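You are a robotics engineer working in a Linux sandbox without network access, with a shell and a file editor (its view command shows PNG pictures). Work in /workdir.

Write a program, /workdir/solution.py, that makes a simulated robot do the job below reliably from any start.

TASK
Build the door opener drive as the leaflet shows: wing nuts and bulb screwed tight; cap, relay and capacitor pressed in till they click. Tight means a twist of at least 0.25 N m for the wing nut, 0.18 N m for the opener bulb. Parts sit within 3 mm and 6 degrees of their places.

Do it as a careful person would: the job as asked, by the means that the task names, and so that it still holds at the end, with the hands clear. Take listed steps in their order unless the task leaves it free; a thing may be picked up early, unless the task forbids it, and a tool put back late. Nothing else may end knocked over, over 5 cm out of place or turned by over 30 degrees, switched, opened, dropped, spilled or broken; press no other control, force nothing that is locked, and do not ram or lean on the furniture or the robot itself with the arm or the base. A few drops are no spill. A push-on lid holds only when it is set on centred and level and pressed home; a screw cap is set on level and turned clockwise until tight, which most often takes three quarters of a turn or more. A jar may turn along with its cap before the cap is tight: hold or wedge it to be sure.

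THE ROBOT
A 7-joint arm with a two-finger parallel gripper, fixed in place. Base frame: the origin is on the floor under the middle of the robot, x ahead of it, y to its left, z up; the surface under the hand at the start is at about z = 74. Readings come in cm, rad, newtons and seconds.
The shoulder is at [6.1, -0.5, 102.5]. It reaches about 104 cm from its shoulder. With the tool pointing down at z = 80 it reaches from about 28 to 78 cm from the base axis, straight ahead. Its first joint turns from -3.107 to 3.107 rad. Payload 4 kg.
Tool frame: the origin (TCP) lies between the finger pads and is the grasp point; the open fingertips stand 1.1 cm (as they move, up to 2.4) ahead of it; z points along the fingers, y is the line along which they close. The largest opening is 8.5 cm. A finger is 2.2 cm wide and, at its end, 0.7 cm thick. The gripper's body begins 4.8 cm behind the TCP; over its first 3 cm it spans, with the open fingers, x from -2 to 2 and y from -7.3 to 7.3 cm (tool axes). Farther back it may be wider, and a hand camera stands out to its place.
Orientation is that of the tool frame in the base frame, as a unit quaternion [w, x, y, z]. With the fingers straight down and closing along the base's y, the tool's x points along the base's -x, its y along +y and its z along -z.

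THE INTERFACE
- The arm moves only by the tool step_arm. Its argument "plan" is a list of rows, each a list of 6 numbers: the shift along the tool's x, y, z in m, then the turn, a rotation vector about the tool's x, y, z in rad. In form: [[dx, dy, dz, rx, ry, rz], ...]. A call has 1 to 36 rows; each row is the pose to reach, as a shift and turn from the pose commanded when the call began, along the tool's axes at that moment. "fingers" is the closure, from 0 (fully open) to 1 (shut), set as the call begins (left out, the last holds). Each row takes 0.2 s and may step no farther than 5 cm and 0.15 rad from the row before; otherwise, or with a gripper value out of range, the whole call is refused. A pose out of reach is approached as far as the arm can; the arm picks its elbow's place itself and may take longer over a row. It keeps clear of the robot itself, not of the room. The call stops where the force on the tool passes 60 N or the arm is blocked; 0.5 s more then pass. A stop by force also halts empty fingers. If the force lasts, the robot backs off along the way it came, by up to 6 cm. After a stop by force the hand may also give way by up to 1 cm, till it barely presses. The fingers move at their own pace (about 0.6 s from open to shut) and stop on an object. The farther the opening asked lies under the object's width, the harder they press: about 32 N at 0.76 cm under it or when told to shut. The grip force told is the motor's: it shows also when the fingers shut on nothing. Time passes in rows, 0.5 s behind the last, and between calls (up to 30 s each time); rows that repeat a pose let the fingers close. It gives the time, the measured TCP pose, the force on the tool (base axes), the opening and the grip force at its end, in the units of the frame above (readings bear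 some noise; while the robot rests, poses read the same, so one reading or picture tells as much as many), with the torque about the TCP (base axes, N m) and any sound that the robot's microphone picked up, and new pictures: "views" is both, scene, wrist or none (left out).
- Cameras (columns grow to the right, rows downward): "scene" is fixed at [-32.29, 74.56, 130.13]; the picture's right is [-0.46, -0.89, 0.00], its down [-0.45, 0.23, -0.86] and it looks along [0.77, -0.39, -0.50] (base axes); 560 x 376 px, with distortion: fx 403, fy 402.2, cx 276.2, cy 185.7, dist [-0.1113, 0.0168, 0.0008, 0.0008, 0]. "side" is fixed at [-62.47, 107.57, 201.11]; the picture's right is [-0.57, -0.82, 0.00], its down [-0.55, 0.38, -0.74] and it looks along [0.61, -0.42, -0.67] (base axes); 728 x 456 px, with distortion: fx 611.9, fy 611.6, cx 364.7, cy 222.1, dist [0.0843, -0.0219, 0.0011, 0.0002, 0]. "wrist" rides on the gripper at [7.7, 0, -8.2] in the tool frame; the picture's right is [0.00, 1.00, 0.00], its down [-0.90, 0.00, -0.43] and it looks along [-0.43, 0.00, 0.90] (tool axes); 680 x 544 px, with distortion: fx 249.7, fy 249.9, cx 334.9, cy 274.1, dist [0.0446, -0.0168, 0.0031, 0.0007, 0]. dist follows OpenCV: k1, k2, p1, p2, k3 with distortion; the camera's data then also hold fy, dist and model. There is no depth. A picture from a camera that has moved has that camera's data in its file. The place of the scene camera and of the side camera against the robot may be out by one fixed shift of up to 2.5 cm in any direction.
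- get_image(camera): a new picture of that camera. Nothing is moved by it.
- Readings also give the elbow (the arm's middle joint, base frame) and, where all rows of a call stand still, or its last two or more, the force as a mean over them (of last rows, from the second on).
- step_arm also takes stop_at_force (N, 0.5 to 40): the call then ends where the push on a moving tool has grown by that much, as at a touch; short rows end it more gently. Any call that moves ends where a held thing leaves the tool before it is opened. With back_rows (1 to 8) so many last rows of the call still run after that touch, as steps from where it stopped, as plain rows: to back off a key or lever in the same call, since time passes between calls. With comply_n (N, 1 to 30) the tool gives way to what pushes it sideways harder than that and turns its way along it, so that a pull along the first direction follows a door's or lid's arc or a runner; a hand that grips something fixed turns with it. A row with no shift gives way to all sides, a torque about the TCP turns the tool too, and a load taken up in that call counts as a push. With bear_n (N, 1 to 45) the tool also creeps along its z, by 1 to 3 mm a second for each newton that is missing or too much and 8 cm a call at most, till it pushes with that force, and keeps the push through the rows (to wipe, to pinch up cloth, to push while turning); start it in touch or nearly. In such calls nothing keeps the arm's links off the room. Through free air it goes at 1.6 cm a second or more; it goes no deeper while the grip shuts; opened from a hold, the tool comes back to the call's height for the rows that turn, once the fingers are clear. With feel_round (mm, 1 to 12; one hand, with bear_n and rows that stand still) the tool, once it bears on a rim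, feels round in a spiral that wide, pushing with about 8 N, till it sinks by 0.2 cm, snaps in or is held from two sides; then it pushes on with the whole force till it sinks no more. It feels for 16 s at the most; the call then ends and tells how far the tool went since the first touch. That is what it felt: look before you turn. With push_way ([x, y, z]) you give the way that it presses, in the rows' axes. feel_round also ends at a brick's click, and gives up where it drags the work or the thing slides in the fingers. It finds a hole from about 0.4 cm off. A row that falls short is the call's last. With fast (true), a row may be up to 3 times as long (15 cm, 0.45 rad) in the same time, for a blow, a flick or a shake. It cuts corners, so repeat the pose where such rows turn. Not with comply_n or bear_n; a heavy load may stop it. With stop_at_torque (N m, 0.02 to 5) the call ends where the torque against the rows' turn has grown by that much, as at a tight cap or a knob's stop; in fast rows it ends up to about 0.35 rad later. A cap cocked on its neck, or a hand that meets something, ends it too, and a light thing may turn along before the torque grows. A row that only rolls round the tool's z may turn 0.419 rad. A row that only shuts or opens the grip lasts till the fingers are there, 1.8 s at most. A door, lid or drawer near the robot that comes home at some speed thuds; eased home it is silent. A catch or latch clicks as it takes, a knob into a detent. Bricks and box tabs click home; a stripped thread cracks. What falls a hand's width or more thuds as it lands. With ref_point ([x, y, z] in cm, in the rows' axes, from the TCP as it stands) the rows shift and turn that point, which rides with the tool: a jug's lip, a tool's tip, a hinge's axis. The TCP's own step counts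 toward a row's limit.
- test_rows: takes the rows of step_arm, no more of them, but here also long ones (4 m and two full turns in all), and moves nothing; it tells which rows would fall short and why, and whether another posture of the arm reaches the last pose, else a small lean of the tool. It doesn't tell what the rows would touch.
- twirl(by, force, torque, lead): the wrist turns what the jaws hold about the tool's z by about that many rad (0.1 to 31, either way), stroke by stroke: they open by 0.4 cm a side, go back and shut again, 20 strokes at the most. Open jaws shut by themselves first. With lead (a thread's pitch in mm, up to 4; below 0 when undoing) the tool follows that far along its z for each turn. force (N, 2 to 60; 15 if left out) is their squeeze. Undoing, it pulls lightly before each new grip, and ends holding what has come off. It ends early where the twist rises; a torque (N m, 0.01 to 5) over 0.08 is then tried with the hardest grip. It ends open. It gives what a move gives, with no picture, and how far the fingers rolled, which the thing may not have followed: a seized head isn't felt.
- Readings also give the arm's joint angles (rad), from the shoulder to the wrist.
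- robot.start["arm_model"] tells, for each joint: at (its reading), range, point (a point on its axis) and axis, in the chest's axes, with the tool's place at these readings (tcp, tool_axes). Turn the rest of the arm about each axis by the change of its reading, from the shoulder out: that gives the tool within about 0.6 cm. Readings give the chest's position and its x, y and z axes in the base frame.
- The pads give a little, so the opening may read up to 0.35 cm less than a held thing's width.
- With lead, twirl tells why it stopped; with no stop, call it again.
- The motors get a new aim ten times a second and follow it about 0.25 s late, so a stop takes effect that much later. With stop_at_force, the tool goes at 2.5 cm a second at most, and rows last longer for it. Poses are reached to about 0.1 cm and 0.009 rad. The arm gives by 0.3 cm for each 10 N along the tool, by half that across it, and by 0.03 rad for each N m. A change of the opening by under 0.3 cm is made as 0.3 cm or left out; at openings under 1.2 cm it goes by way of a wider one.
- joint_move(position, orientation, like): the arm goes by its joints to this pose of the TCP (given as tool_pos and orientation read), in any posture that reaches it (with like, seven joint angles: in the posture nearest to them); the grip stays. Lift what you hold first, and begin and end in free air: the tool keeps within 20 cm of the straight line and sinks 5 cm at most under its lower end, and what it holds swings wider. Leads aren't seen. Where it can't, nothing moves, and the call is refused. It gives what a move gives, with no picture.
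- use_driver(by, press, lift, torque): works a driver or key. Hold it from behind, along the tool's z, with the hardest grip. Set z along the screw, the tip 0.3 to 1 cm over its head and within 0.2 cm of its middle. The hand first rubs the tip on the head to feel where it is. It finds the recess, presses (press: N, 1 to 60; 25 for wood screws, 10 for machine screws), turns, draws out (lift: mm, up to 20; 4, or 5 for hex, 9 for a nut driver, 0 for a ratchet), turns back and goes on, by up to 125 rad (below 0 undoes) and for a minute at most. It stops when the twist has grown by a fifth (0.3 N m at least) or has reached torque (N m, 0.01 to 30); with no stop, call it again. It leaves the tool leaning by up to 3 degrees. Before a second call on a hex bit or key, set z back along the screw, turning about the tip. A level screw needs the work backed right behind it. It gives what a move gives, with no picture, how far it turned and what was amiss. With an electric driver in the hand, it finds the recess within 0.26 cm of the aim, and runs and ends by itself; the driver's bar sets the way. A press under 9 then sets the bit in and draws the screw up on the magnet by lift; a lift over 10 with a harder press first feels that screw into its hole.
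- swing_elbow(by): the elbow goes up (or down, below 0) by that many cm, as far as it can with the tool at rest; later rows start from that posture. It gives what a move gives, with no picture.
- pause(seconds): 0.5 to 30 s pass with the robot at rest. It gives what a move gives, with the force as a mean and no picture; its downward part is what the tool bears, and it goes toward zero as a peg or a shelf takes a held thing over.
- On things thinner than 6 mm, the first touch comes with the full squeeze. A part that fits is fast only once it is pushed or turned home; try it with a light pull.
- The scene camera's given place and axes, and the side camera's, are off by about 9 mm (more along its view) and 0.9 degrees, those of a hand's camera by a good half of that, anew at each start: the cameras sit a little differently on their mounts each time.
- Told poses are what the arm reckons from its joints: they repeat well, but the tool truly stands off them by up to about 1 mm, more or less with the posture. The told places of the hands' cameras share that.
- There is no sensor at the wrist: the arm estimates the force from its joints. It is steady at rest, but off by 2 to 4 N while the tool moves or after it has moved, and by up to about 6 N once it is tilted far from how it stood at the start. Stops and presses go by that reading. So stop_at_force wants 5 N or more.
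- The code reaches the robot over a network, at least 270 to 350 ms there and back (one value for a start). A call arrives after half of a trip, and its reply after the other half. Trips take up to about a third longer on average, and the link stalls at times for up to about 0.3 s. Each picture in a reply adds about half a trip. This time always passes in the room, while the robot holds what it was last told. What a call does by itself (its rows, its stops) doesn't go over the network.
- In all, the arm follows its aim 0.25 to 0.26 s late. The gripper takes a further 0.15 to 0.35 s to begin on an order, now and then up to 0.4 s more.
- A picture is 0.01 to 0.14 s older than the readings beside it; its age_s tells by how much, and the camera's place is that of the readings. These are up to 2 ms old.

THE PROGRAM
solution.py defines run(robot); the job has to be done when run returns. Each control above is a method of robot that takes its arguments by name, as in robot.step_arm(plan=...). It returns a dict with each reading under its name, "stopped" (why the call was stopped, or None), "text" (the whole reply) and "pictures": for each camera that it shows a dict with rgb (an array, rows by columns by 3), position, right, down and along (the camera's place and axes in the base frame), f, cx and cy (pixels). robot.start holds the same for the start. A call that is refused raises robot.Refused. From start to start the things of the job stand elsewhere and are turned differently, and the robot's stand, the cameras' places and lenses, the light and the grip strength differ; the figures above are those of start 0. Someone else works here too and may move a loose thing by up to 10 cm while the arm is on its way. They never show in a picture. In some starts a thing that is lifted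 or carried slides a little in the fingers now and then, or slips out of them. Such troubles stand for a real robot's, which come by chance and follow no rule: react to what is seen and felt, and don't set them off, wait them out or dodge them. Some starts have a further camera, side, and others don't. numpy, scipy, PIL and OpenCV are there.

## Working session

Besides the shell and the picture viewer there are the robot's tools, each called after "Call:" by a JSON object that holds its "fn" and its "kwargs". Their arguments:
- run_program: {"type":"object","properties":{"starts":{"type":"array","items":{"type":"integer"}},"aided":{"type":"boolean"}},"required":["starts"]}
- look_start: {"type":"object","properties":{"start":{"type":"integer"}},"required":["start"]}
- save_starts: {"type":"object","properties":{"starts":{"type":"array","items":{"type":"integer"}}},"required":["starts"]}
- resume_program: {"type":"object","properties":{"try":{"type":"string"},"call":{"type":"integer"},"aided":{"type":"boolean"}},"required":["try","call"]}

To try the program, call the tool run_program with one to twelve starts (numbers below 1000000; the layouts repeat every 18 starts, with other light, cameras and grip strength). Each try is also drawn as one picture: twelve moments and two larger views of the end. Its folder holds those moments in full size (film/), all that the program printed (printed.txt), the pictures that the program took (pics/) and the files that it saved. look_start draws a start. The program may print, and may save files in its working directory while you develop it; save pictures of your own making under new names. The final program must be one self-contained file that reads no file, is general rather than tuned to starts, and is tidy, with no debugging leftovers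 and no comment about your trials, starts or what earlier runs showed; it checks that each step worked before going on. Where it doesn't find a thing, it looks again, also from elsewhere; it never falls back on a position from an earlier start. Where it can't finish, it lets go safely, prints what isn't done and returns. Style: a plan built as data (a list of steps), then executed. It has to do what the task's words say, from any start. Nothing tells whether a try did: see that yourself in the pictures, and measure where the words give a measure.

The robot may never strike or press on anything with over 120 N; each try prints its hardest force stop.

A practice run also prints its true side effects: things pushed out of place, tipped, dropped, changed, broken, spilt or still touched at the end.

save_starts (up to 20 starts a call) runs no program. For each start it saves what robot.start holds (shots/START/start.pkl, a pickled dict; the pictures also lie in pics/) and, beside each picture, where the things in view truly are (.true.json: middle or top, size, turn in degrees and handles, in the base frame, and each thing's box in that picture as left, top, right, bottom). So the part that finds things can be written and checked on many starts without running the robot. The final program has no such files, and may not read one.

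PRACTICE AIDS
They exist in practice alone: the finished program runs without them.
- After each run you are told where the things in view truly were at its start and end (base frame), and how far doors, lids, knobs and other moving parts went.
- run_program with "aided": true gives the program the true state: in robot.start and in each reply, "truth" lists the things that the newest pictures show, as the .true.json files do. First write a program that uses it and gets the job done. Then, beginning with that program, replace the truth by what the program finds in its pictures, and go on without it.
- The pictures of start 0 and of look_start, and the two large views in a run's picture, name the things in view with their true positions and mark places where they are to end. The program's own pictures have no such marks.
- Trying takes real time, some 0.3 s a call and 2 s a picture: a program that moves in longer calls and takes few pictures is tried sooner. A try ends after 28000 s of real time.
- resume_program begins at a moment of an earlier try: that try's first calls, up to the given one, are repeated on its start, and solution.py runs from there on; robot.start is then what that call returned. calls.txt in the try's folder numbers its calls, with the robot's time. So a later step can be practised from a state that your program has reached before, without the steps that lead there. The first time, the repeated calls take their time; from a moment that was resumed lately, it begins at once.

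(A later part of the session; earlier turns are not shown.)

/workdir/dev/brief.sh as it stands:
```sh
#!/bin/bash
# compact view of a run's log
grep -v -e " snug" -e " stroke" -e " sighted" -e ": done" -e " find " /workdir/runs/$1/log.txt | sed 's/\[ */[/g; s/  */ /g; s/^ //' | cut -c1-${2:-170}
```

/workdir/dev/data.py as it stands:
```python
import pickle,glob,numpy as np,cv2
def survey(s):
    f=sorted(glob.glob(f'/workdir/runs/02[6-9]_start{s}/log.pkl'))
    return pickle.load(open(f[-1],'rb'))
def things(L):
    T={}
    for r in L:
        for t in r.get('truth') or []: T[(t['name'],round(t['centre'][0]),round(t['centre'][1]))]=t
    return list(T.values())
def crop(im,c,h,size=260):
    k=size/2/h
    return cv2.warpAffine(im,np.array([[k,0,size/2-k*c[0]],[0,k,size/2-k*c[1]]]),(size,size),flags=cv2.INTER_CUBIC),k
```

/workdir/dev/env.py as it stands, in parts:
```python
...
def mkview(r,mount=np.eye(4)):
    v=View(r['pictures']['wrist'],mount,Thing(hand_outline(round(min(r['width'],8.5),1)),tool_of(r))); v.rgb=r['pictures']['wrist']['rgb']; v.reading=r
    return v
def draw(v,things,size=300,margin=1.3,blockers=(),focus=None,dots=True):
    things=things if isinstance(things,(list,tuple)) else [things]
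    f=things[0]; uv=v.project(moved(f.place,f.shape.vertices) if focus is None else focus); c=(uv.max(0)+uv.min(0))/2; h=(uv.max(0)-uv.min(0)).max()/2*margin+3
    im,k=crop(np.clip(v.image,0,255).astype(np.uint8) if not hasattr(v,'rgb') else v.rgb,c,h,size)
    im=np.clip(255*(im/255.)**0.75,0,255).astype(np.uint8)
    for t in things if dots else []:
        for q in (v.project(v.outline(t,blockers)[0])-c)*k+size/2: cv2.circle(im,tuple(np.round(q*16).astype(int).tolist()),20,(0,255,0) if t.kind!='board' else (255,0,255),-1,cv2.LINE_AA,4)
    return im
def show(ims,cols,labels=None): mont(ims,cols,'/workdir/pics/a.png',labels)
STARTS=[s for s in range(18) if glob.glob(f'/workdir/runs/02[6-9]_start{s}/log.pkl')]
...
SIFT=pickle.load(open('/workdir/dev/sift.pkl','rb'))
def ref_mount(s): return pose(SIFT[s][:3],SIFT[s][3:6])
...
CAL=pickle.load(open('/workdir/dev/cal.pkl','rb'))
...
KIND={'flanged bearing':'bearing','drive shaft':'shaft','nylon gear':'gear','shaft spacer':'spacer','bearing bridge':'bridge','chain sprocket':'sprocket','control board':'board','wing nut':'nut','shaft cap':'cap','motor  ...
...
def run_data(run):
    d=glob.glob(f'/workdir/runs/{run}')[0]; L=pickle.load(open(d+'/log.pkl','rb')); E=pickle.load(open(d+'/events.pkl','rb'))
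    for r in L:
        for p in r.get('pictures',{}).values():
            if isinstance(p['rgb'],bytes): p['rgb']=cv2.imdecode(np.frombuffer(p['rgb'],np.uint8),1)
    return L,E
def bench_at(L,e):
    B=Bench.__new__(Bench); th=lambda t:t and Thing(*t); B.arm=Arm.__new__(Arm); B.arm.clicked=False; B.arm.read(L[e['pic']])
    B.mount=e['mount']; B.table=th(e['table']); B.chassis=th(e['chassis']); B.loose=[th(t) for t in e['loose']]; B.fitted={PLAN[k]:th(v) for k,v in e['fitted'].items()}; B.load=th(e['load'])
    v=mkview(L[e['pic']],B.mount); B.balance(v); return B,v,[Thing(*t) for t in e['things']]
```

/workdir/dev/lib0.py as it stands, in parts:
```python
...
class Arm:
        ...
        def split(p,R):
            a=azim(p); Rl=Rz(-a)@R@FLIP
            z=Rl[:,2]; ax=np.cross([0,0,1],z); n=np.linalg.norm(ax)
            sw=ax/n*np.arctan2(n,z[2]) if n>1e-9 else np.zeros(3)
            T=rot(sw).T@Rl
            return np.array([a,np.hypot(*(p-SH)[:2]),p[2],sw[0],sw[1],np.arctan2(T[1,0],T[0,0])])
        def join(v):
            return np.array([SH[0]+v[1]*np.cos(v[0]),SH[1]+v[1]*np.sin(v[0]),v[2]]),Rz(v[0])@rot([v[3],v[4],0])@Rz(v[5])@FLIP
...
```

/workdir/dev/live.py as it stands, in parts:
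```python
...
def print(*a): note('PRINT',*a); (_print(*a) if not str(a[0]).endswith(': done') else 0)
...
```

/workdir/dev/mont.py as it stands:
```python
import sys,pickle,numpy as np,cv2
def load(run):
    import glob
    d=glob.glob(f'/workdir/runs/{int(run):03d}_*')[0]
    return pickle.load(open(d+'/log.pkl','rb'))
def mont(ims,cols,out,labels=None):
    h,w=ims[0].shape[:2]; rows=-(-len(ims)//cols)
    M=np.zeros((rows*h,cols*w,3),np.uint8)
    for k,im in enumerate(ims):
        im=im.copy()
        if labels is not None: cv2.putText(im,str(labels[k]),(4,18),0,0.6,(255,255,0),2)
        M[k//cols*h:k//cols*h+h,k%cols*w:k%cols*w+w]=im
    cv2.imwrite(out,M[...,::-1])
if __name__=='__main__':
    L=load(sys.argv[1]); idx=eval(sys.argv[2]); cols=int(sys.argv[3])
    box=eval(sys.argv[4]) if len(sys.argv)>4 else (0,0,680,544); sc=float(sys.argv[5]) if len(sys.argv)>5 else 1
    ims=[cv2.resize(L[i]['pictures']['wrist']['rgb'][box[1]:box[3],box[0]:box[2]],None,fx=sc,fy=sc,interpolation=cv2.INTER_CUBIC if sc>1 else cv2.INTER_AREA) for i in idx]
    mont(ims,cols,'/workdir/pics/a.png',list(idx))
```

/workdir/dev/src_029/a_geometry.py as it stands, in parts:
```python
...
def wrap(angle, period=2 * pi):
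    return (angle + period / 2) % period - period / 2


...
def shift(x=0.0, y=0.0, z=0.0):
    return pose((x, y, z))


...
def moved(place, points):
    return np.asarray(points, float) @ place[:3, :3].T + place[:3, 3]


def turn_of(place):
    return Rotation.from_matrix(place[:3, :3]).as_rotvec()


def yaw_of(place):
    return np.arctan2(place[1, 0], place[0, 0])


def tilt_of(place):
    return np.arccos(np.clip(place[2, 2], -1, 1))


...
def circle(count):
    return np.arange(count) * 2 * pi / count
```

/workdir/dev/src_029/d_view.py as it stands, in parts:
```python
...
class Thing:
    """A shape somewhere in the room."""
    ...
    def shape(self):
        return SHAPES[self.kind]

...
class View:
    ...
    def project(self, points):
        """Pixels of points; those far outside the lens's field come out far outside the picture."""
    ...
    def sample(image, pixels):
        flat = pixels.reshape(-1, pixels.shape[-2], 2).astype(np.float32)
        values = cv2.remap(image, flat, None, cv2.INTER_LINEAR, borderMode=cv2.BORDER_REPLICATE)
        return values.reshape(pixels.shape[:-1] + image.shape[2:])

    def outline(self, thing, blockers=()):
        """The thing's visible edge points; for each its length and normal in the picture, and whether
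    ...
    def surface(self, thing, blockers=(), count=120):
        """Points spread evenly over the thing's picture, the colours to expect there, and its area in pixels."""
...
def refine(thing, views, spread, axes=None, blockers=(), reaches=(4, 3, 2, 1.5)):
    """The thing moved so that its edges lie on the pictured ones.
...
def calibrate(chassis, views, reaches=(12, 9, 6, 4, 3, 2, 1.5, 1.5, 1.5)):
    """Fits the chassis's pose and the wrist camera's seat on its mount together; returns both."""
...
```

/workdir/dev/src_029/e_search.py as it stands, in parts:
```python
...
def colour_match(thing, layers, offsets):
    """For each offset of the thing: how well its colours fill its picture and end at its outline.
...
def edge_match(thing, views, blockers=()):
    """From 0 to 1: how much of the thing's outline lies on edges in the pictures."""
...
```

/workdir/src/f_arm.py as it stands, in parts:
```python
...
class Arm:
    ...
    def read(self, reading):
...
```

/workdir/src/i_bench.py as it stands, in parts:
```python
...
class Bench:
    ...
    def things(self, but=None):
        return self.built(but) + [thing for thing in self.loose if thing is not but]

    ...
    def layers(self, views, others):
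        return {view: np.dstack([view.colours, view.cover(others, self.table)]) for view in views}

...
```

Call:
{"fn": "run_program", "kwargs": {"starts": [2,3,4,6,7,8], "aided": true}}

```text
start 2: the program ran to its end; ended at 852 s after 364 calls; force stops 0; side effects: none; picture: runs/030_start2/film.png
truly, at the start (base frame, cm): flanged bearing middle [67.5, -3.0, 75.0], turned 120.0 degrees; flanged bearing middle [41.7, -11.2, 75.0], turned -161.0 degrees; drive shaft middle [73.2, -16.6, 80.4], turned -135.0 degrees; nylon gear middle [68.9, 9.0, 75.6], turned -48.0 degrees; shaft spacer middle [49.2, -4.0, 74.6], turned -37.0 degrees; bearing bridge middle [77.4, -3.2, 75.3], turned -45.0 degrees; chain sprocket middle [40.0, -73.5, 74.8], turned 39.0 degrees; control board middle [36.7, -54.6, 75.8], turned -143.0 degrees; wing nut middle [28.7, -26.7, 75.0], turned 18.0 degrees; wing nut middle [48.4, -46.9, 75.0], turned -137.0 degrees; shaft cap middle [33.7, -46.6, 74.8], turned 94.0 degrees; motor capacitor middle [23.0, -38.1, 75.7], turned -166.0 degrees; motor relay middle [7.9, -55.4, 75.5], turned -89.0 degrees; opener bulb middle [11.1, -35.6, 75.9], turned 149.0 degrees; opener chassis middle [48.1, -26.9, 78.6], turned -135.0 degrees
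truly, at the end (base frame, cm): flanged bearing middle [67.5, -3.0, 75.0], turned 120.0 degrees; flanged bearing middle [47.9, -24.5, 75.8], turned -2.0 degrees; drive shaft middle [73.2, -16.7, 80.4], turned -125.0 degrees; nylon gear middle [68.9, 9.0, 75.6], turned -48.0 degrees; shaft spacer middle [49.2, -4.0, 74.6], turned -37.0 degrees; bearing bridge middle [77.4, -3.2, 75.3], turned -45.0 degrees; chain sprocket middle [40.0, -73.5, 74.8], turned 39.0 degrees; control board middle [36.7, -54.6, 75.8], turned -143.0 degrees; wing nut middle [28.7, -26.7, 75.0], turned 18.0 degrees; wing nut middle [48.4, -46.9, 75.0], turned -137.0 degrees; shaft cap middle [33.7, -46.6, 74.8], turned 94.0 degrees; motor capacitor middle [23.0, -38.1, 75.7], turned -166.0 degrees; motor relay middle [7.9, -55.4, 75.5], turned -89.0 degrees; opener bulb middle [11.1, -35.6, 75.9], turned 149.0 degrees
shaft: the part has slipped out of the fingers
shaft: the shaft is no longer where it was
shaft: the shaft cannot be found
shaft: the shaft cannot be found
shaft: the shaft cannot be found
shaft: the shaft cannot be found
shaft: the shaft is no longer where it was
shaft: the shaft cannot be found
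shaft: the shaft cannot be found
Stopped, since the shaft could not be fitted. Not done: shaft, gear, spacer, bridge, left wing nut, right wing nut, upper bearing, sprocket, cap, board, bulb, capacitor, relay.
calls 364 pics 117 clock 852.2 real 348

start 3: the program ran to its end; ended at 319 s after 134 calls; force stops 0; side effects: none; picture: runs/030_start3/film.png
truly, at the start (base frame, cm): flanged bearing middle [10.7, 46.4, 75.0], turned 59.0 degrees; flanged bearing middle [35.3, 25.3, 75.0], turned 42.0 degrees; drive shaft middle [37.8, 59.1, 80.4], turned -45.0 degrees; nylon gear middle [10.1, 66.5, 75.6], turned -68.0 degrees; shaft spacer middle [29.1, 32.8, 74.6], turned 0.0 degrees; bearing bridge middle [24.6, 62.9, 75.3], turned 50.0 degrees; chain sprocket middle [63.3, -0.8, 74.8], turned -121.0 degrees; control board middle [76.4, -8.9, 74.8], turned -123.0 degrees; wing nut middle [61.8, 13.1, 75.0], turned 38.0 degrees; wing nut middle [74.2, 8.8, 75.0], turned -179.0 degrees; shaft cap middle [78.0, 25.0, 74.8], turned -11.0 degrees; motor capacitor middle [82.1, 36.6, 75.7], turned 87.0 degrees; motor relay middle [75.7, 1.9, 75.5], turned -168.0 degrees; opener bulb middle [43.0, 15.5, 75.9], turned 132.0 degrees; opener chassis middle [48.1, 34.0, 78.6], turned -45.0 degrees
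truly, at the end (base frame, cm): flanged bearing middle [10.7, 46.4, 75.0], turned 59.0 degrees; flanged bearing middle [45.7, 33.7, 75.8], turned 24.0 degrees; drive shaft middle [37.8, 59.1, 80.4], turned -45.0 degrees; nylon gear middle [10.1, 66.5, 75.6], turned -68.0 degrees; shaft spacer middle [29.1, 32.8, 74.6], turned 0.0 degrees; bearing bridge middle [24.6, 62.9, 75.3], turned 50.0 degrees; chain sprocket middle [63.3, -0.8, 74.8], turned -121.0 degrees; control board middle [76.4, -8.9, 74.8], turned -123.0 degrees; wing nut middle [61.8, 13.1, 75.0], turned 38.0 degrees; wing nut middle [74.2, 8.8, 75.0], turned -179.0 degrees; shaft cap middle [78.0, 25.0, 74.8], turned -11.0 degrees; motor capacitor middle [82.1, 36.6, 75.7], turned 87.0 degrees; motor relay middle [75.7, 1.9, 75.5], turned -168.0 degrees; opener bulb middle [43.0, 15.5, 75.9], turned 132.0 degrees; leaflet middle [66.4, 63.7, 87.3], turned -37.0 degrees; opener chassis middle [48.1, 34.0, 78.6], turned -45.0 degrees
shaft: there is no way to grasp the shaft
shaft: there is no way to grasp the shaft
shaft: there is no way to grasp the shaft
shaft: there is no way to grasp the shaft
shaft: there is no way to grasp the shaft
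shaft: the shaft is no longer where it was
shaft: the shaft is no longer where it was
shaft: the shaft is no longer where it was
shaft: the shaft is no longer where it was
Stopped, since the shaft could not be fitted. Not done: shaft, gear, spacer, bridge, left wing nut, right wing nut, upper bearing, sprocket, cap, board, bulb, capacitor, relay.
calls 134 pics 41 clock 318.4 real 167

start 4: the program ran to its end; ended at 322 s after 133 calls; force stops 0; side effects: none; picture: runs/030_start4/film.png
truly, at the start (base frame, cm): flanged bearing middle [21.5, 36.9, 75.0], turned -20.0 degrees; flanged bearing middle [7.3, 70.0, 75.0], turned 34.0 degrees; drive shaft middle [30.7, 66.1, 80.4], turned -45.0 degrees; nylon gear middle [13.2, 55.3, 75.6], turned -14.0 degrees; shaft spacer middle [45.6, 58.6, 74.6], turned -84.0 degrees; bearing bridge middle [17.3, 70.4, 75.3], turned 45.0 degrees; chain sprocket middle [57.3, 27.7, 74.8], turned -139.0 degrees; control board middle [63.5, 7.2, 74.8], turned -54.0 degrees; wing nut middle [51.6, 4.6, 75.0], turned 49.0 degrees; wing nut middle [59.4, 19.5, 75.0], turned 137.0 degrees; shaft cap middle [41.2, 17.2, 74.8], turned 87.0 degrees; motor capacitor middle [73.6, 12.9, 75.7], turned -14.0 degrees; motor relay middle [68.3, 16.8, 75.5], turned -135.0 degrees; opener bulb middle [51.2, 14.0, 75.9], turned -62.0 degrees
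truly, at the end (base frame, cm): flanged bearing middle [38.6, 40.8, 75.8], turned -47.0 degrees; flanged bearing middle [7.3, 70.0, 75.0], turned 34.0 degrees; drive shaft middle [30.7, 66.1, 80.4], turned -45.0 degrees; nylon gear middle [13.2, 55.3, 75.6], turned -14.0 degrees; shaft spacer middle [45.6, 58.6, 74.6], turned -84.0 degrees; bearing bridge middle [17.3, 70.4, 75.3], turned 45.0 degrees; chain sprocket middle [57.3, 27.7, 74.8], turned -139.0 degrees; control board middle [63.5, 7.2, 74.8], turned -54.0 degrees; wing nut middle [51.6, 4.6, 75.0], turned 49.0 degrees; wing nut middle [59.4, 19.5, 75.0], turned 137.0 degrees; shaft cap middle [41.2, 17.2, 74.8], turned 87.0 degrees; motor capacitor middle [73.6, 12.9, 75.7], turned -14.0 degrees; motor relay middle [68.3, 16.8, 75.5], turned -135.0 degrees; opener bulb middle [51.2, 14.0, 75.9], turned -62.0 degrees; silicone spray can middle [39.6, 101.8, 84.3], turned -44.0 degrees; leaflet middle [65.5, 66.6, 87.3], turned -55.0 degrees
shaft: the shaft is no longer where it was
shaft: the shaft is no longer where it was
shaft: the shaft is no longer where it was
shaft: the shaft is no longer where it was
shaft: the shaft is no longer where it was
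shaft: the shaft is no longer where it was
shaft: the shaft is no longer where it was
shaft: the shaft is no longer where it was
shaft: the shaft is no longer where it was
Stopped, since the shaft could not be fitted. Not done: shaft, gear, spacer, bridge, left wing nut, right wing nut, upper bearing, sprocket, cap, board, bulb, capacitor, relay.
calls 133 pics 44 clock 321.8 real 182

start 6: the program ran to its end; ended at 1551 s after 664 calls; force stops 0; side effects: none; picture: runs/030_start6/film.png
truly, at the start (base frame, cm): flanged bearing middle [20.4, 52.0, 75.0], turned 19.0 degrees; flanged bearing middle [23.1, 58.1, 75.0], turned -53.0 degrees; drive shaft middle [30.7, 66.1, 80.4], turned -45.0 degrees; nylon gear middle [47.0, 56.5, 75.6], turned 68.0 degrees; shaft spacer middle [29.1, 58.6, 74.6], turned -38.0 degrees; bearing bridge middle [17.3, 70.4, 75.3], turned 45.0 degrees; chain sprocket middle [60.0, 45.9, 74.8], turned 107.0 degrees; control board middle [77.7, 10.4, 74.8], turned -169.0 degrees; wing nut middle [81.6, 37.9, 75.0], turned -94.0 degrees; wing nut middle [57.4, 18.5, 75.0], turned -153.0 degrees; shaft cap middle [73.7, 0.1, 74.8], turned -36.0 degrees; motor capacitor middle [42.2, 18.2, 75.7], turned -159.0 degrees; motor relay middle [66.0, 37.4, 75.5], turned 103.0 degrees; opener bulb middle [60.8, 5.9, 75.9], turned -132.0 degrees; opener chassis middle [41.0, 41.0, 78.6], turned -45.0 degrees
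truly, at the end (base frame, cm): flanged bearing middle [38.6, 40.8, 75.8], turned 165.0 degrees; flanged bearing middle [23.1, 58.1, 75.0], turned -53.0 degrees; drive shaft middle [38.6, 40.8, 80.4], turned -59.0 degrees; nylon gear middle [38.6, 40.9, 78.5], turned 121.0 degrees; shaft spacer middle [38.6, 40.9, 80.7], turned 3.0 degrees; bearing bridge middle [38.6, 40.9, 82.2], turned -45.0 degrees; chain sprocket middle [60.0, 45.9, 74.8], turned 107.0 degrees; control board middle [77.7, 10.4, 74.8], turned -169.0 degrees; wing nut middle [81.6, 37.9, 75.0], turned -94.0 degrees; wing nut middle [34.6, 44.9, 83.6], turned 153.0 degrees; shaft cap middle [73.7, 0.1, 74.8], turned -36.0 degrees; motor capacitor middle [42.2, 18.2, 75.7], turned -159.0 degrees; motor relay middle [66.0, 37.4, 75.5], turned 103.0 degrees; opener bulb middle [60.8, 5.9, 75.9], turned -132.0 degrees
left wing nut: the fingers closed to 0.00 cm instead of 0.39 cm
left wing nut: the nut is no longer where it was
right wing nut: the nut cannot be found
right wing nut: the nut cannot be found
right wing nut: the nut cannot be found
right wing nut: the nut cannot be found
right wing nut: the nut cannot be found
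right wing nut: the nut cannot be found
right wing nut: the nut cannot be found
right wing nut: the nut cannot be found
right wing nut: the nut cannot be found
Stopped, since the right wing nut could not be fitted. Not done: right wing nut, upper bearing, sprocket, cap, board, bulb, capacitor, relay.
calls 664 pics 183 clock 1551.2 real 655

start 7: the program ran to its end; ended at 1077 s after 467 calls; force stops 0; side effects: none; picture: runs/030_start7/film.png
truly, at the start (base frame, cm): flanged bearing middle [34.2, 27.5, 75.0], turned -98.0 degrees; flanged bearing middle [33.4, 19.6, 75.0], turned -141.0 degrees; drive shaft middle [30.8, 66.1, 80.4], turned -45.0 degrees; nylon gear middle [17.1, 41.9, 75.6], turned -76.0 degrees; shaft spacer middle [29.9, 73.0, 74.6], turned 133.0 degrees; bearing bridge middle [17.3, 70.4, 75.3], turned 45.0 degrees; chain sprocket middle [43.2, 16.8, 74.8], turned 86.0 degrees; control board middle [57.4, 23.1, 74.8], turned 110.0 degrees; wing nut middle [72.3, 31.3, 75.0], turned 56.0 degrees; wing nut middle [47.5, 7.9, 75.0], turned 168.0 degrees; shaft cap middle [63.5, 17.2, 74.8], turned 54.0 degrees; motor capacitor middle [53.8, 3.3, 75.7], turned -85.0 degrees; motor relay middle [59.7, 11.3, 75.5], turned 167.0 degrees; opener bulb middle [83.3, 34.8, 75.9], turned -127.0 degrees; opener chassis middle [41.0, 41.0, 78.6], turned -45.0 degrees
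truly, at the end (base frame, cm): flanged bearing middle [38.7, 40.9, 82.4], turned -113.0 degrees; flanged bearing middle [38.7, 40.9, 75.8], turned 15.0 degrees; drive shaft middle [38.7, 40.9, 80.4], turned -49.0 degrees; nylon gear middle [38.7, 40.9, 78.5], turned 11.0 degrees; bearing bridge middle [38.7, 40.9, 82.2], turned -45.0 degrees; chain sprocket middle [38.7, 40.9, 84.3], turned 131.0 degrees; control board middle [45.7, 45.7, 77.9], turned -45.0 degrees; wing nut middle [42.8, 36.7, 83.6], turned -22.0 degrees; wing nut middle [34.6, 44.9, 83.6], turned -56.0 degrees; shaft cap middle [38.7, 40.9, 86.0], turned -70.0 degrees; motor capacitor middle [45.4, 29.3, 77.5], turned -31.0 degrees; motor relay middle [28.3, 45.6, 76.5], turned -136.0 degrees; opener bulb middle [52.5, 35.8, 79.4], turned 130.0 degrees; opener chassis middle [41.0, 41.0, 78.6], turned -45.0 degrees; leaflet middle [61.7, 60.1, 87.3], turned -34.0 degrees
sprocket: the fingers closed to 0.00 cm instead of 2.40 cm
sprocket: the sprocket is no longer where it was
calls 466 pics 66 clock 1076.5 real 549

start 8: the program ran to its end; ended at 1847 s after 787 calls; force stops 0; side effects: none; picture: runs/030_start8/film.png
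truly, at the start (base frame, cm): flanged bearing middle [33.4, 71.9, 75.0], turned 180.0 degrees; flanged bearing middle [35.9, 19.8, 75.0], turned -16.0 degrees; drive shaft middle [30.8, 59.0, 80.4], turned -45.0 degrees; nylon gear middle [12.8, 38.2, 75.6], turned -90.0 degrees; shaft spacer middle [15.1, 51.4, 74.6], turned 9.0 degrees; bearing bridge middle [17.3, 63.3, 75.3], turned 45.0 degrees; chain sprocket middle [66.8, -12.2, 74.8], turned -152.0 degrees; control board middle [62.0, 3.9, 74.8], turned -58.0 degrees; wing nut middle [76.8, 29.6, 75.0], turned -103.0 degrees; wing nut middle [70.7, 0.8, 75.0], turned -135.0 degrees; shaft cap middle [64.2, 14.3, 74.8], turned -137.0 degrees; motor capacitor middle [57.6, 18.9, 75.7], turned 34.0 degrees; motor relay middle [64.9, 29.6, 75.5], turned -143.0 degrees; opener bulb middle [42.7, 9.1, 75.9], turned 142.0 degrees; opener chassis middle [41.0, 33.9, 78.6], turned -45.0 degrees; leaflet middle [58.9, 58.2, 87.3], turned -39.0 degrees
truly, at the end (base frame, cm): flanged bearing middle [38.7, 33.8, 82.4], turned 165.0 degrees; flanged bearing middle [38.7, 33.8, 75.8], turned 143.0 degrees; drive shaft middle [38.7, 33.8, 80.4], turned -43.0 degrees; nylon gear middle [38.7, 33.8, 78.5], turned -103.0 degrees; shaft spacer middle [38.7, 33.8, 80.7], turned 54.0 degrees; bearing bridge middle [38.7, 33.8, 82.2], turned 135.0 degrees; chain sprocket middle [38.8, 33.9, 84.3], turned 82.0 degrees; control board middle [45.7, 38.6, 77.9], turned -45.0 degrees; wing nut middle [42.8, 29.6, 83.6], turned -39.0 degrees; wing nut middle [34.6, 37.8, 83.6], turned -15.0 degrees; shaft cap middle [38.8, 33.9, 86.0], turned -139.0 degrees; motor capacitor middle [56.4, 10.6, 77.1], turned -75.0 degrees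; motor relay middle [64.9, 29.6, 75.5], turned -143.0 degrees; opener bulb middle [52.5, 28.8, 79.4], turned 80.0 degrees
capacitor: the capacitor is no longer where it was
capacitor: the capacitor cannot be found
capacitor: the capacitor cannot be found
capacitor: the capacitor is no longer where it was
capacitor: the capacitor cannot be found
capacitor: the capacitor cannot be found
capacitor: the capacitor cannot be found
capacitor: the capacitor cannot be found
capacitor: the capacitor cannot be found
Stopped, since the capacitor could not be fitted. Not done: capacitor, relay.
calls 786 pics 177 clock 1846.4 real 820
```

```bash
cd /workdir; for s in 2 3 4; do echo == $s; grep -e "find stand" -e "find bridge" -e "find jig" runs/030_start$s/log.txt | head -3| sed 's/\[ */[/g; s/  */ /g'; dev/brief.sh 030_start$s 150 | sed -n '/step shaft/,$p' | head -9; done; echo == 6; grep "find nut" runs/030_start6/log.txt | head -8 | sed 's/\[ */[/g; s/  */ /g';  dev/brief.sh 030_start6 150 | sed -n '/step left/,$p' | head -12; echo == 8; dev/brief.sh 030_start8 150 | sed -n '/step capac/,$p' | head -9; grep "find capac" runs/030_start8/log.txt | head -5| sed 's/\[ */[/g; s/  */ /g'
```

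```text
== 2
 30 72 find bridge 0.81 <[77.48 -3.16 75.28] tilt1.2 yaw135 err[0.08 0.04 -0.02] t0 y-45.0>
 30 72 find jig 0.68 <[31.51 -55.57 75.78] tilt0.2 yaw-135>
 30 72 find stand 0.63 <[73.26 -16.61 76.19] tilt0.0 yaw45>
47 136 step shaft
51 143 sight shaft 0.55 <[73.24 -16.61 80.38] tilt0.3 yaw53 err[0.04 -0.01 -0.02] t0 y-135.0> pic14
51 143 carry w1.14 8>8 c0.7 open3.2/3.2 seat=True
55 151 width 1.11 1.14 0.09
56 153 >> stopped in row 6: the held thing left the tool; the commanded pose is now the measured one
56 153 PRINT shaft: the part has slipped out of the fingers
56 153 setback 0
65 169 sight shaft 0.14 <[36.44 -78.54 74.29] tilt90.0 yaw-48 err[-36.76 -61.84 -6.11] t0 y-125.0> pic17
65 169 PRINT shaft: the shaft is no longer where it was
== 3
 30 76 find bridge 0.41 <[73.12 48.92 74.4 ] tilt0.2 yaw142 err[48.52 -13.98 -0.9 ] t0 y50.0>
 30 76 find jig 0.73 <[76.8 17.27 75.72] tilt0.2 yaw-45>
 30 76 find stand 0.19 <[71.87 21.22 76.13] tilt0.0 yaw46>
62 160 step shaft
70 178 sight shaft 0.52 <[49.18 65.46 74.49] tilt90.0 yaw52 err[11.38 6.36 -5.91] t0 y-45.0> pic21
70 178 PRINT shaft: there is no way to grasp the shaft
70 178 setback 0
73 185 sight shaft 0.52 <[50.12 64.7 74.49] tilt90.0 yaw52 err[12.32 5.6 -5.91] t0 y-45.0> pic22
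73 185 PRINT shaft: there is no way to grasp the shaft
73 185 setback 1
76 192 sight shaft 0.51 <[50.09 64.79 74.49] tilt90.0 yaw52 err[12.29 5.69 -5.91] t0 y-45.0> pic23
76 192 PRINT shaft: there is no way to grasp the shaft
== 4
 30 75 find bridge 0.84 <[17.77 70.53 75.33] tilt0.5 yaw45 err[0.47 0.13 0.03] t0 y45.0>
 30 75 find jig 0.71 <[70.16 24.48 75.73] tilt0.1 yaw-45>
 30 75 find stand 0.52 <[31.22 66.28 76.17] tilt0.0 yaw45>
66 189 step shaft
70 197 sight shaft 0.30 <[31.32 66.27 80.37] tilt0.6 yaw44 err[0.62 0.17 -0.03] t0 y-45.0> pic19
70 197 PRINT shaft: the shaft is no longer where it was
70 197 setback 0
78 217 sight shaft 0.49 <[56.19 65.08 74.51] tilt90.0 yaw35 err[25.49 -1.02 -5.89] t0 y-45.0> pic22
78 217 PRINT shaft: the shaft is no longer where it was
78 217 setback 1
86 232 sight shaft 0.10 <[98.57 36.89 74.56] tilt90.0 yaw76 err[67.87 -29.21 -5.84] t0 y-45.0> pic25
86 232 PRINT shaft: the shaft is no longer where it was
== 6
 30 71 find nut 0.77 <[57.34 18.53 74.82] tilt0.0 yaw27 err[-0.06 0.03 -0.18] t0 y-153.0>
 30 71 find nut 0.38 <[43.7 90.61 74.99] tilt0.0 yaw94 err[-37.9 52.71 -0.01] t0 y-94.0>
 45 118 find nut 0.37 <[43.33 79.6 74.81] tilt108.0 yaw-56 err[-38.27 41.7 -0.19] t0 y-94.0>
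 162 405 find nut 0.79 <[65.6 18.34 74.82] tilt0.0 yaw40 err[-0.1 0.04 -0.18] t0 y-140.0>
 236 563 find nut 0.46 <[49.69 45.08 74.86] tilt0.0 yaw130 err[15.09 0.18 -8.74] t0 y153.0>
 251 594 find nut 0.45 <[49.87 45.29 74.86] tilt0.0 yaw137 err[15.27 0.39 -8.74] t0 y153.0>
 278 662 find nut 0.36 <[43.29 79.65 74.81] tilt108.0 yaw-56 err[8.69 34.75 -8.79] t0 y153.0>
 284 674 find nut 0.46 <[49.47 45.54 74.86] tilt0.0 yaw135 err[14.87 0.64 -8.74] t0 y153.0>
141 357 step left wing nut
145 368 sight nut 0.83 <[57.32 18.52 74.83] tilt0.0 yaw27 err[-0.08 0.02 -0.17] t0 y-153.0> pic32
145 368 carry w0.39 0>0 c0.1 open3.2/3.2 seat=True
149 375 width 0.00 0.39 0.04
149 375 PRINT left wing nut: the fingers closed to 0.00 cm instead of 0.39 cm
149 375 setback 0
155 392 sight nut 0.15 <[59.38 19.49 74.71] tilt0.0 yaw153 err[-6.32 1.19 -0.29] t0 y-140.0> pic33
155 392 PRINT left wing nut: the nut is no longer where it was
155 392 setback 1
166 415 sight nut 0.82 <[65.63 18.34 74.83] tilt0.0 yaw40 err[-0.07 0.04 -0.17] t0 y-140.0> pic36
166 415 carry w0.39 0>0 c0.3 open3.2/3.2 seat=True
170 422 width 0.40 0.39 0.09
== 8
392 951 step capacitor
395 956 sight capacitor 0.80 <[57.6 18.9 75.68] tilt90.0 yaw125 err[0. -0. -0.02] t90 y34.0> pic53
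399 965 sight capacitor 0.63 <[57.58 18.88 75.71] tilt90.0 yaw125 err[-0.02 -0.02 0.01] t90 y34.0> pic54
399 965 carry w3.4 30>60 c10.2 open5.4/5.4 seat=False
403 975 width 3.40 3.40 0.14
415 1007 sight capacitor 0.44 <[55.97 10.37 76.98] tilt0.0 yaw-71 err[-0.43 -0.23 -0.12] t0 y-75.0> pic55
415 1007 PRINT capacitor: the capacitor is no longer where it was
415 1007 setback 0
462 1112 PRINT capacitor: the capacitor cannot be found
 30 74 find capacitor 0.75 <[57.6 18.9 75.67] tilt90.0 yaw125 err[0. -0. -0.03] t90 y34.0>
 420 1016 find capacitor 0.47 <[56.52 10.71 76.97] tilt0.0 yaw-2 err[0.12 0.11 -0.13] t0 y-75.0>
 435 1044 find capacitor 0.49 <[56.49 10.68 76.98] tilt180.0 yaw-11 err[0.09 0.08 -0.12] t0 y-75.0>
 462 1112 find capacitor 0.49 <[56.49 10.68 76.98] tilt180.0 yaw5 err[0.09 0.08 -0.12] t0 y-75.0>
 469 1125 find capacitor 0.49 <[56.36 10.61 76.98] tilt0.0 yaw-10 err[-0.04 0.01 -0.12] t0 y-75.0>
```

```bash
cd /workdir; head -22 runs/030_start3/log.txt | cut -c1-110| sed 's/\[ */[/g; s/  */ /g'; head -3 runs/030_start4/log.txt;  cat > /tmp/o.py <<'E'
exec(open('/workdir/dev/env.py').read())
size=int(sys.argv[1]); cols=int(sys.argv[2]); ims=[]; lab=[]
for arg in sys.argv[3:]:
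    run,pics=arg.split(':'); L,E=run_data(run)
    for p in map(int,pics.split(',')):
        e=([e for e in E if e['pic']>=p and e['tag']=='step'] or E[-1:])[0]; e=dict(e,pic=p); B,v,_=bench_at(L,e)
        im=np.clip(255*(v.rgb/255.)**0.8,0,255).astype(np.uint8)
        for t in [B.table]+B.things():
            if t.shape.edges:
                for q in v.project(v.outline(t)[0]): cv2.circle(im,tuple(np.round(q).astype(int).tolist()),1,(0,255,0),-1)
        ims.append(cv2.resize(im,(size,size*4//5),interpolation=cv2.INTER_AREA)); lab.append(p)
show(ims,cols,lab)
E
python3 /tmp/o.py 560 2 030_start3:5,6 030_start6:3,4
```

```text
 3 6 chassis 0.71 [0.44 0.71]
 30 76 table 0.74
 30 76 leaflet 0.17
 30 76 find board 0.86 <[76.5 -8.97 74.75] tilt95.6 yaw-123 err[0.1 -0.07 -0.05] t95 y-123.0>
 30 76 find gear 0.40 <[44.9 16.14 76.81] tilt90.0 yaw156 err[34.8 -50.36 1.21] t0 y-68.0>
 30 76 find bulb 0.78 <[42.97 15.38 75.75] tilt80.0 yaw91 err[-0.03 -0.12 -0.15] t80 y132.0>
 30 76 find capacitor 0.66 <[81.84 36.62 75.7 ] tilt90.0 yaw177 err[-0.26 0.02 -0. ] t90 y87.0>
 30 76 find relay 0.84 <[75.85 1.81 75.31] tilt0.0 yaw12 err[0.15 -0.09 -0.19] t0 y-168.0>
 30 76 find cap 0.77 <[78. 24.97 74.7 ] tilt0.0 yaw9 err[0. -0.03 -0.1 ] t0 y-11.0>
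 30 76 find bearing 0.75 <[35.22 25.14 74.77] tilt0.0 yaw-8 err[-0.08 -0.16 -0.23] t0 y42.0>
 30 76 find bearing 0.74 <[10.52 46.33 74.71] tilt0.0 yaw12 err[-0.18 -0.07 -0.29] t0 y59.0>
 30 76 find bridge 0.41 <[73.12 48.92 74.4 ] tilt0.2 yaw142 err[48.52 -13.98 -0.9 ] t0 y50.0>
 30 76 find jig 0.73 <[76.8 17.27 75.72] tilt0.2 yaw-45>
 30 76 find stand 0.19 <[71.87 21.22 76.13] tilt0.0 yaw46>
 30 76 find sprocket 0.62 <[63.47 -0.82 74.54] tilt0.0 yaw38 err[0.17 -0.02 -0.26] t0 y-121.0>
 30 76 find nut 0.78 <[74.26 8.71 74.8 ] tilt0.0 yaw1 err[0.06 -0.09 -0.2 ] t0 y-179.0>
 30 76 find nut 0.72 <[61.87 13.02 74.78] tilt0.0 yaw38 err[0.07 -0.08 -0.22] t0 y38.0>
 30 76 find spacer 0.63 <[28.99 32.77 74.3 ] tilt0.0 yaw1 err[-0.11 -0.03 -0.3 ] t0 y0.0>
 45 123 find gear 0.32 <[69.69 50.7 77.07] tilt90.0 yaw151 err[59.59 -15.8 1.47] t0 y-68.0>
 45 123 find bridge 0.42 <[62.52 56.68 74.77] tilt0.3 yaw143 err[37.92 -6.22 -0.53] t0 y50.0>
 45 123 find stand 0.25 <[36.62 97.76 76.26] tilt0.0 yaw86>
 45 123 step lower bearing
   3      7 chassis 0.80 [0.52 0.8 ]
  30     75 table 0.83
  30     75 leaflet 0.21
```

View /workdir/pics/a.png

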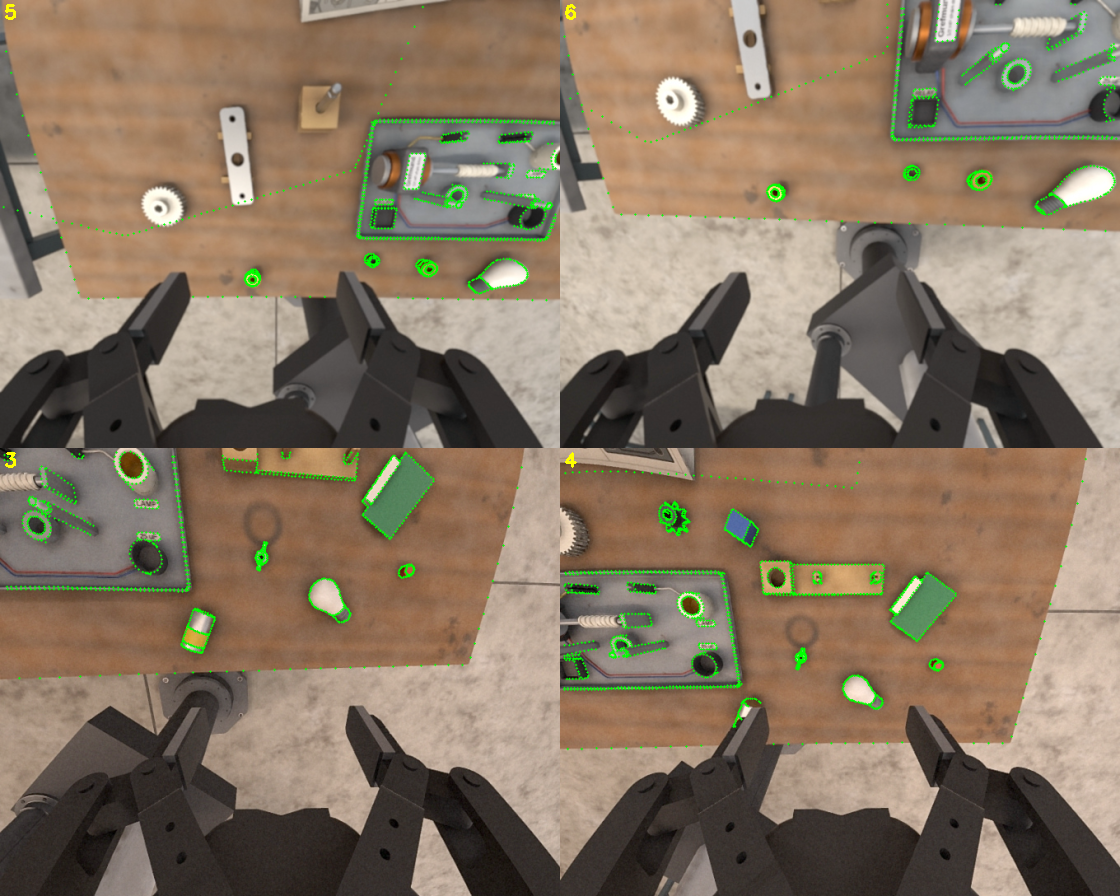

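```bash
cd /workdir; cat dev/data.py | head -40; cat > /tmp/q.py <<'E'
exec(open('/workdir/dev/env.py').read())
for d in sorted(glob.glob('/workdir/runs/02[89]*/events.pkl')+glob.glob('/workdir/runs/03*/events.pkl')):
    s=int(d.split('start')[1].split('/')[0]); E=pickle.load(open(d,'rb')); e=[e for e in E if e['tag']=='step'][0]
    m=e['mount']; print(d[14:24],m[:3,3].round(2),np.degrees(turn_of(m)).round(2),'ref',SIFT[s][:3].round(2),np.degrees(SIFT[s][3:6]).round(2),'z',e['chassis'][1][2,3].round(2),np.degrees(tilt_of(e['chassis'][1])).round(2))
P=[];Lf=[]
for s in range(18):
    L=survey(s); c=CAL[s][0]
    for t in things(L):
        p=moved(inv(c),t['centre'])
        if t['name'] in KIND: P.append(p)
        elif 'chassis' not in t['name']: print(s,t['name'],p[:2].round(0),round(wrap(t['yaw']-np.degrees(yaw_of(c)),360)),end='; ')
P=np.array(P); print(); print(P.min(0),P.max(0)); 
H=np.histogram2d(P[:,1],P[:,0],[np.arange(-25,36,5),np.arange(-55,56,5)])[0][::-1].astype(int)
for r in H: print(''.join(f'{x:3d}' if x else '  .' for x in r))
E
python3 /tmp/q.py
```

```text
import pickle,glob,numpy as np,cv2
def survey(s):
    f=sorted(glob.glob(f'/workdir/runs/02[6-9]_start{s}/log.pkl'))
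    return pickle.load(open(f[-1],'rb'))
def things(L):
    T={}
    for r in L:
        for t in r.get('truth') or []: T[(t['name'],round(t['centre'][0]),round(t['centre'][1]))]=t
    return list(T.values())
def crop(im,c,h,size=260):
    k=size/2/h
    return cv2.warpAffine(im,np.array([[k,0,size/2-k*c[0]],[0,k,size/2-k*c[1]]]),(size,size),flags=cv2.INTER_CUBIC),k
028_start5 [-0.2   0.16  0.15] [ 0.03 -0.38  0.19] ref [-0.21  0.23  0.11] [ 0.08 -0.36  0.23] z 73.96 0.27
029_start0 [ 0.53 -0.29 -0.  ] [-0.23 -0.03  0.3 ] ref [ 0.54 -0.25 -0.07] [-0.24 -0.03  0.29] z 73.97 0.1
029_start1 [ 0.06 -0.31  0.34] [-0.21  0.09 -0.42] ref [ 0.03 -0.34  0.35] [-0.24  0.16 -0.43] z 74.0 0.01
029_start2 [ 0.25 -0.14 -0.44] [ 0.08 -0.62 -0.07] ref [ 0.27 -0.17 -0.42] [ 0.04 -0.64 -0.08] z 74.0 0.03
030_start2 [ 0.28 -0.13 -0.44] [ 0.09 -0.66 -0.06] ref [ 0.27 -0.17 -0.42] [ 0.04 -0.64 -0.08] z 74.02 0.03
030_start3 [ 0.82 -0.33 -0.18] [-0.13 -0.09  0.12] ref [ 0.77 -0.35 -0.21] [-0.22  0.01  0.16] z 73.94 0.02
030_start4 [-0.1   0.02 -0.06] [-0.65 -0.71  0.17] ref [-0.38  0.27  0.06] [-0.66 -0.69  0.18] z 73.97 0.02
030_start6 [-0.19  0.17 -0.97] [-0.41  0.63  0.69] ref [-0.19  0.17 -1.  ] [-0.45  0.59  0.66] z 73.99 0.04
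030_start7 [-0.1   0.16 -0.56] [-0.08  0.19  0.59] ref [-0.05  0.16 -0.5 ] [-0.05  0.13  0.56] z 74.01 0.05
030_start8 [0.29 0.13 0.65] [ 0.26 -0.3  -0.04] ref [0.25 0.1  0.63] [ 0.2  -0.24 -0.02] z 74.03 0.01
0 leaflet [-9. 30.] -16; 0 electrical tape roll [55. 42.] 10; 1 leaflet [-3. 30.] -12; 1 silicone spray can [-44.  42.] 1; 1 electrical tape roll [55. 42.] 10; 2 leaflet [11. 30.] 4; 2 silicone spray can [-44.  42.] 1; 2 electrical tape roll [55. 42.] 10; 3 leaflet [-8. 34.] 8; 4 leaflet [-1. 35.] -10; 5 leaflet [-9. 35.] -14; 5 silicone spray can [-44.  42.] 1; 5 electrical tape roll [55. 42.] 10; 6 leaflet [-5. 34.] -10; 7 leaflet [ 1. 28.] 11; 7 silicone spray can [-44.  42.] 1; 8 leaflet [-4. 30.] 6; 8 silicone spray can [-44.  42.] 1; 9 leaflet [-8. 33.] -1; 9 silicone spray can [-44.  42.] 1; 10 leaflet [ 8. 32.] 4; 10 silicone spray can [-44.  42.] 1; 11 leaflet [ 1. 30.] 1; 11 silicone spray can [-44.  42.] 1; Traceback (most recent call last):
  File "/tmp/q.py", line 7, in <module>
    L=survey(s); c=CAL[s][0]
  File "/workdir/dev/data.py", line 4, in survey
    return pickle.load(open(f[-1],'rb'))
                            ~^^^^
IndexError: list index out of range
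```

```bash
cd /workdir; cat > /tmp/q.py <<'E'
exec(open('/workdir/dev/env.py').read())
P=[]
for s in STARTS:
    L=survey(s); c=CAL[s][0]
    P+=[moved(inv(c),t['centre']) for t in things(L[:9]) if t['name'] in KIND]
P=np.array(P); print(P.min(0),P.max(0)); 
H=np.histogram2d(P[:,1],P[:,0],[np.arange(-25,36,5),np.arange(-55,56,5)])[0][::-1].astype(int)
for r in H: print(''.join(f'{x:3d}' if x else '  .' for x in r))
L,E=run_data('030_start4'); e=[e for e in E if e['tag']=='step'][0]
V=[mkview(r) for r in L[2:11]]; ch=Thing(*e['chassis'])
for v in V: v.camera=v.told@e['mount']
print([round(edge_match(ch,[v]),2) for v in V]); print([(round(np.degrees(yaw_of(v.camera))),round(v.eye[2])) for v in V])
for v in V: v.camera=v.told
c2,m=calibrate(ch,V); print(m[:3,3],np.degrees(turn_of(m)),c2.place[:3,3],ch.place[:3,3]); print([round(edge_match(c2,[v]),2) for v in V])
for v in V: v.camera=v.told@ref_mount(4)
c2=refine(ch,V,FLAT,reaches=(6,4,3,2,1.5)); print(c2.place[:3,3],[round(edge_match(c2,[v]),2) for v in V])
E
python3 /tmp/q.py
```

```text
[-49.907 -21.019   0.489] [52.147 30.068  6.47 ]
  .  .  .  .  .  .  .  .  .  .  .  .  .  .  .  .  .  .  1  .  .  .
  .  .  .  .  .  1  .  .  .  .  .  .  .  .  .  1  .  2  1  .  .  .
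  .  .  .  .  3  .  .  .  .  .  .  .  .  .  .  1  2  1  1  .  .  .
  .  .  1  .  1  .  1  .  .  2  .  .  2  1  .  1  3  1  2  .  .  .
  .  .  .  .  1  7  9  .  .  1  .  2  .  1  3  .  3  1  1  .  .  .
  .  .  1  .  .  .  .  .  .  .  .  .  .  .  .  .  .  .  .  1  .  .
  .  .  . 16  .  1  3  .  .  .  .  .  .  .  1  4  .  4  4  2  4  1
  .  2  1  .  2  2  2  .  .  .  .  .  .  .  .  3  3  2  1  5  1  .
  .  .  1  2  1  4  5  .  .  .  .  .  .  .  .  4  2  2  3  .  1  1
  .  .  1  1  1  1  2  .  2  1  1  1  3  1  3  .  2  3  4  3  1  2
  .  .  .  1  .  .  1  3  2  3  2  2  3  2  6  2  3  3  2  1  .  .
  .  .  .  .  .  2  .  .  .  .  .  .  2  .  .  .  .  1  .  .  .  .
[np.float64(0.42), np.float64(0.34), np.float64(0.51), np.float64(0.53), np.float64(0.34), np.float64(0.37), np.float64(0.75), np.float64(0.42), np.float64(0.14)]
[(-45, 114), (-45, 110), (-45, 110), (-45, 110), (-45, 110), (135, 99), (45, 101), (-45, 101), (-135, 101)]
[-0.412  0.351 -0.007] [-0.598 -0.666  0.189] [41.065 41.148 74.073] [41.077 41.558 73.969]
[np.float64(0.76), np.float64(0.75), np.float64(0.77), np.float64(0.8), np.float64(0.72), np.float64(0.73), np.float64(0.74), np.float64(0.79), np.float64(0.75)]
[41.082 41.158 73.981] [np.float64(0.77), np.float64(0.73), np.float64(0.77), np.float64(0.8), np.float64(0.72), np.float64(0.72), np.float64(0.74), np.float64(0.77), np.float64(0.71)]
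```

```bash
cd /workdir; grep -h " leaflet" runs/02[89]*/log.txt runs/03*/log.txt | awk '{printf "%s ",$4}'; cat > /tmp/q.py <<'E'
exec(open('/workdir/dev/env.py').read())
L,E=run_data('030_start8'); ims=[]
for p in (55,56,57):
    e=dict([e for e in E if e['pic']==55][0],pic=p); B,v,T=bench_at(L,e)
    t=refine(Thing('capacitor',shift(56.4,10.6,74)),[v],FLAT); lay=B.layers([v],[x for x in B.things() if x.kind!='capacitor'])
    print(t.middle,edge_match(t,[v]),colour_match(t,lay,np.zeros((1,3))))
    ims.append(draw(v,t,300,1.4))
    pts,col,area=v.surface(t,count=400); c=v.sample(v.colours,v.project(pts)[None])[0]; z=pts[:,2]-74
    for a,b in ((0,3),(3,5.38),(5.38,6.15),(6.15,7)):
        k=(z>a)&(z<b)
        if k.any(): print('  ',a,k.sum(),c[k].mean(0),c[k].std(0),col[k].mean(0)[:3])
L,E=run_data('030_start2'); e=[e for e in E if e['tag']=='sight' and e['things'][0][0]=='shaft'][0]; B,v,T=bench_at(L,e); ims.append(draw(v,T[0],300,1.2))
show(ims,4)
E
python3 /tmp/q.py; grep -h "sight shaft" runs/02[89]*/log.txt runs/030_start[678]/log.txt | awk '{printf "%s ",$5}'
```

```text
0.70 0.57 0.69 0.79 0.78 0.17 0.21 0.27 0.69 0.83 [56.393 10.607 77.116] 0.3664925869628679 [0.568]
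   0 46 [-0.587  0.274  0.107] [0.114 0.201 0.095] [-0.25 -0.45  0.  ]
   3 67 [-0.161  0.94   0.486] [0.072 0.253 0.129] [-0.35  0.7   0.38]
   5.38 30 [-0.384  0.235  0.111] [0.122 0.225 0.097] [-0.25 -0.45  0.  ]
   6.15 257 [ 0.166 -0.39   0.003] [0.406 0.11  0.028] [-0.42 -0.38 -0.02]
[56.587 10.364 77.115] 0.45610863007833297 [0.668]
   0 34 [-0.149  0.588  0.294] [0.106 0.148 0.072] [-0.25 -0.45  0.  ]
   3 44 [-0.081  0.101  0.128] [0.175 0.381 0.123] [-0.35  0.7   0.38]
   5.38 18 [ 0.216 -0.503 -0.009] [0.116 0.047 0.01 ] [-0.25 -0.45  0.  ]
   6.15 304 [-0.272 -0.489 -0.011] [0.262 0.158 0.019] [-0.42 -0.38 -0.02]
[56.477 10.601 77.114] 0.3522221323647764 [0.656]
   0 34 [-0.496  0.251  0.101] [0.179 0.137 0.064] [-0.25 -0.45  0.  ]
   3 43 [-0.106  0.524  0.295] [0.141 0.182 0.085] [-0.35  0.7   0.38]
   5.38 17 [-0.171  0.31   0.199] [0.123 0.247 0.101] [-0.25 -0.45  0.  ]
   6.15 306 [-0.238 -0.425 -0.002] [0.263 0.073 0.016] [-0.42 -0.38 -0.02]
0.57 0.56 0.50 0.52 0.60 0.52 0.54 0.60 
```

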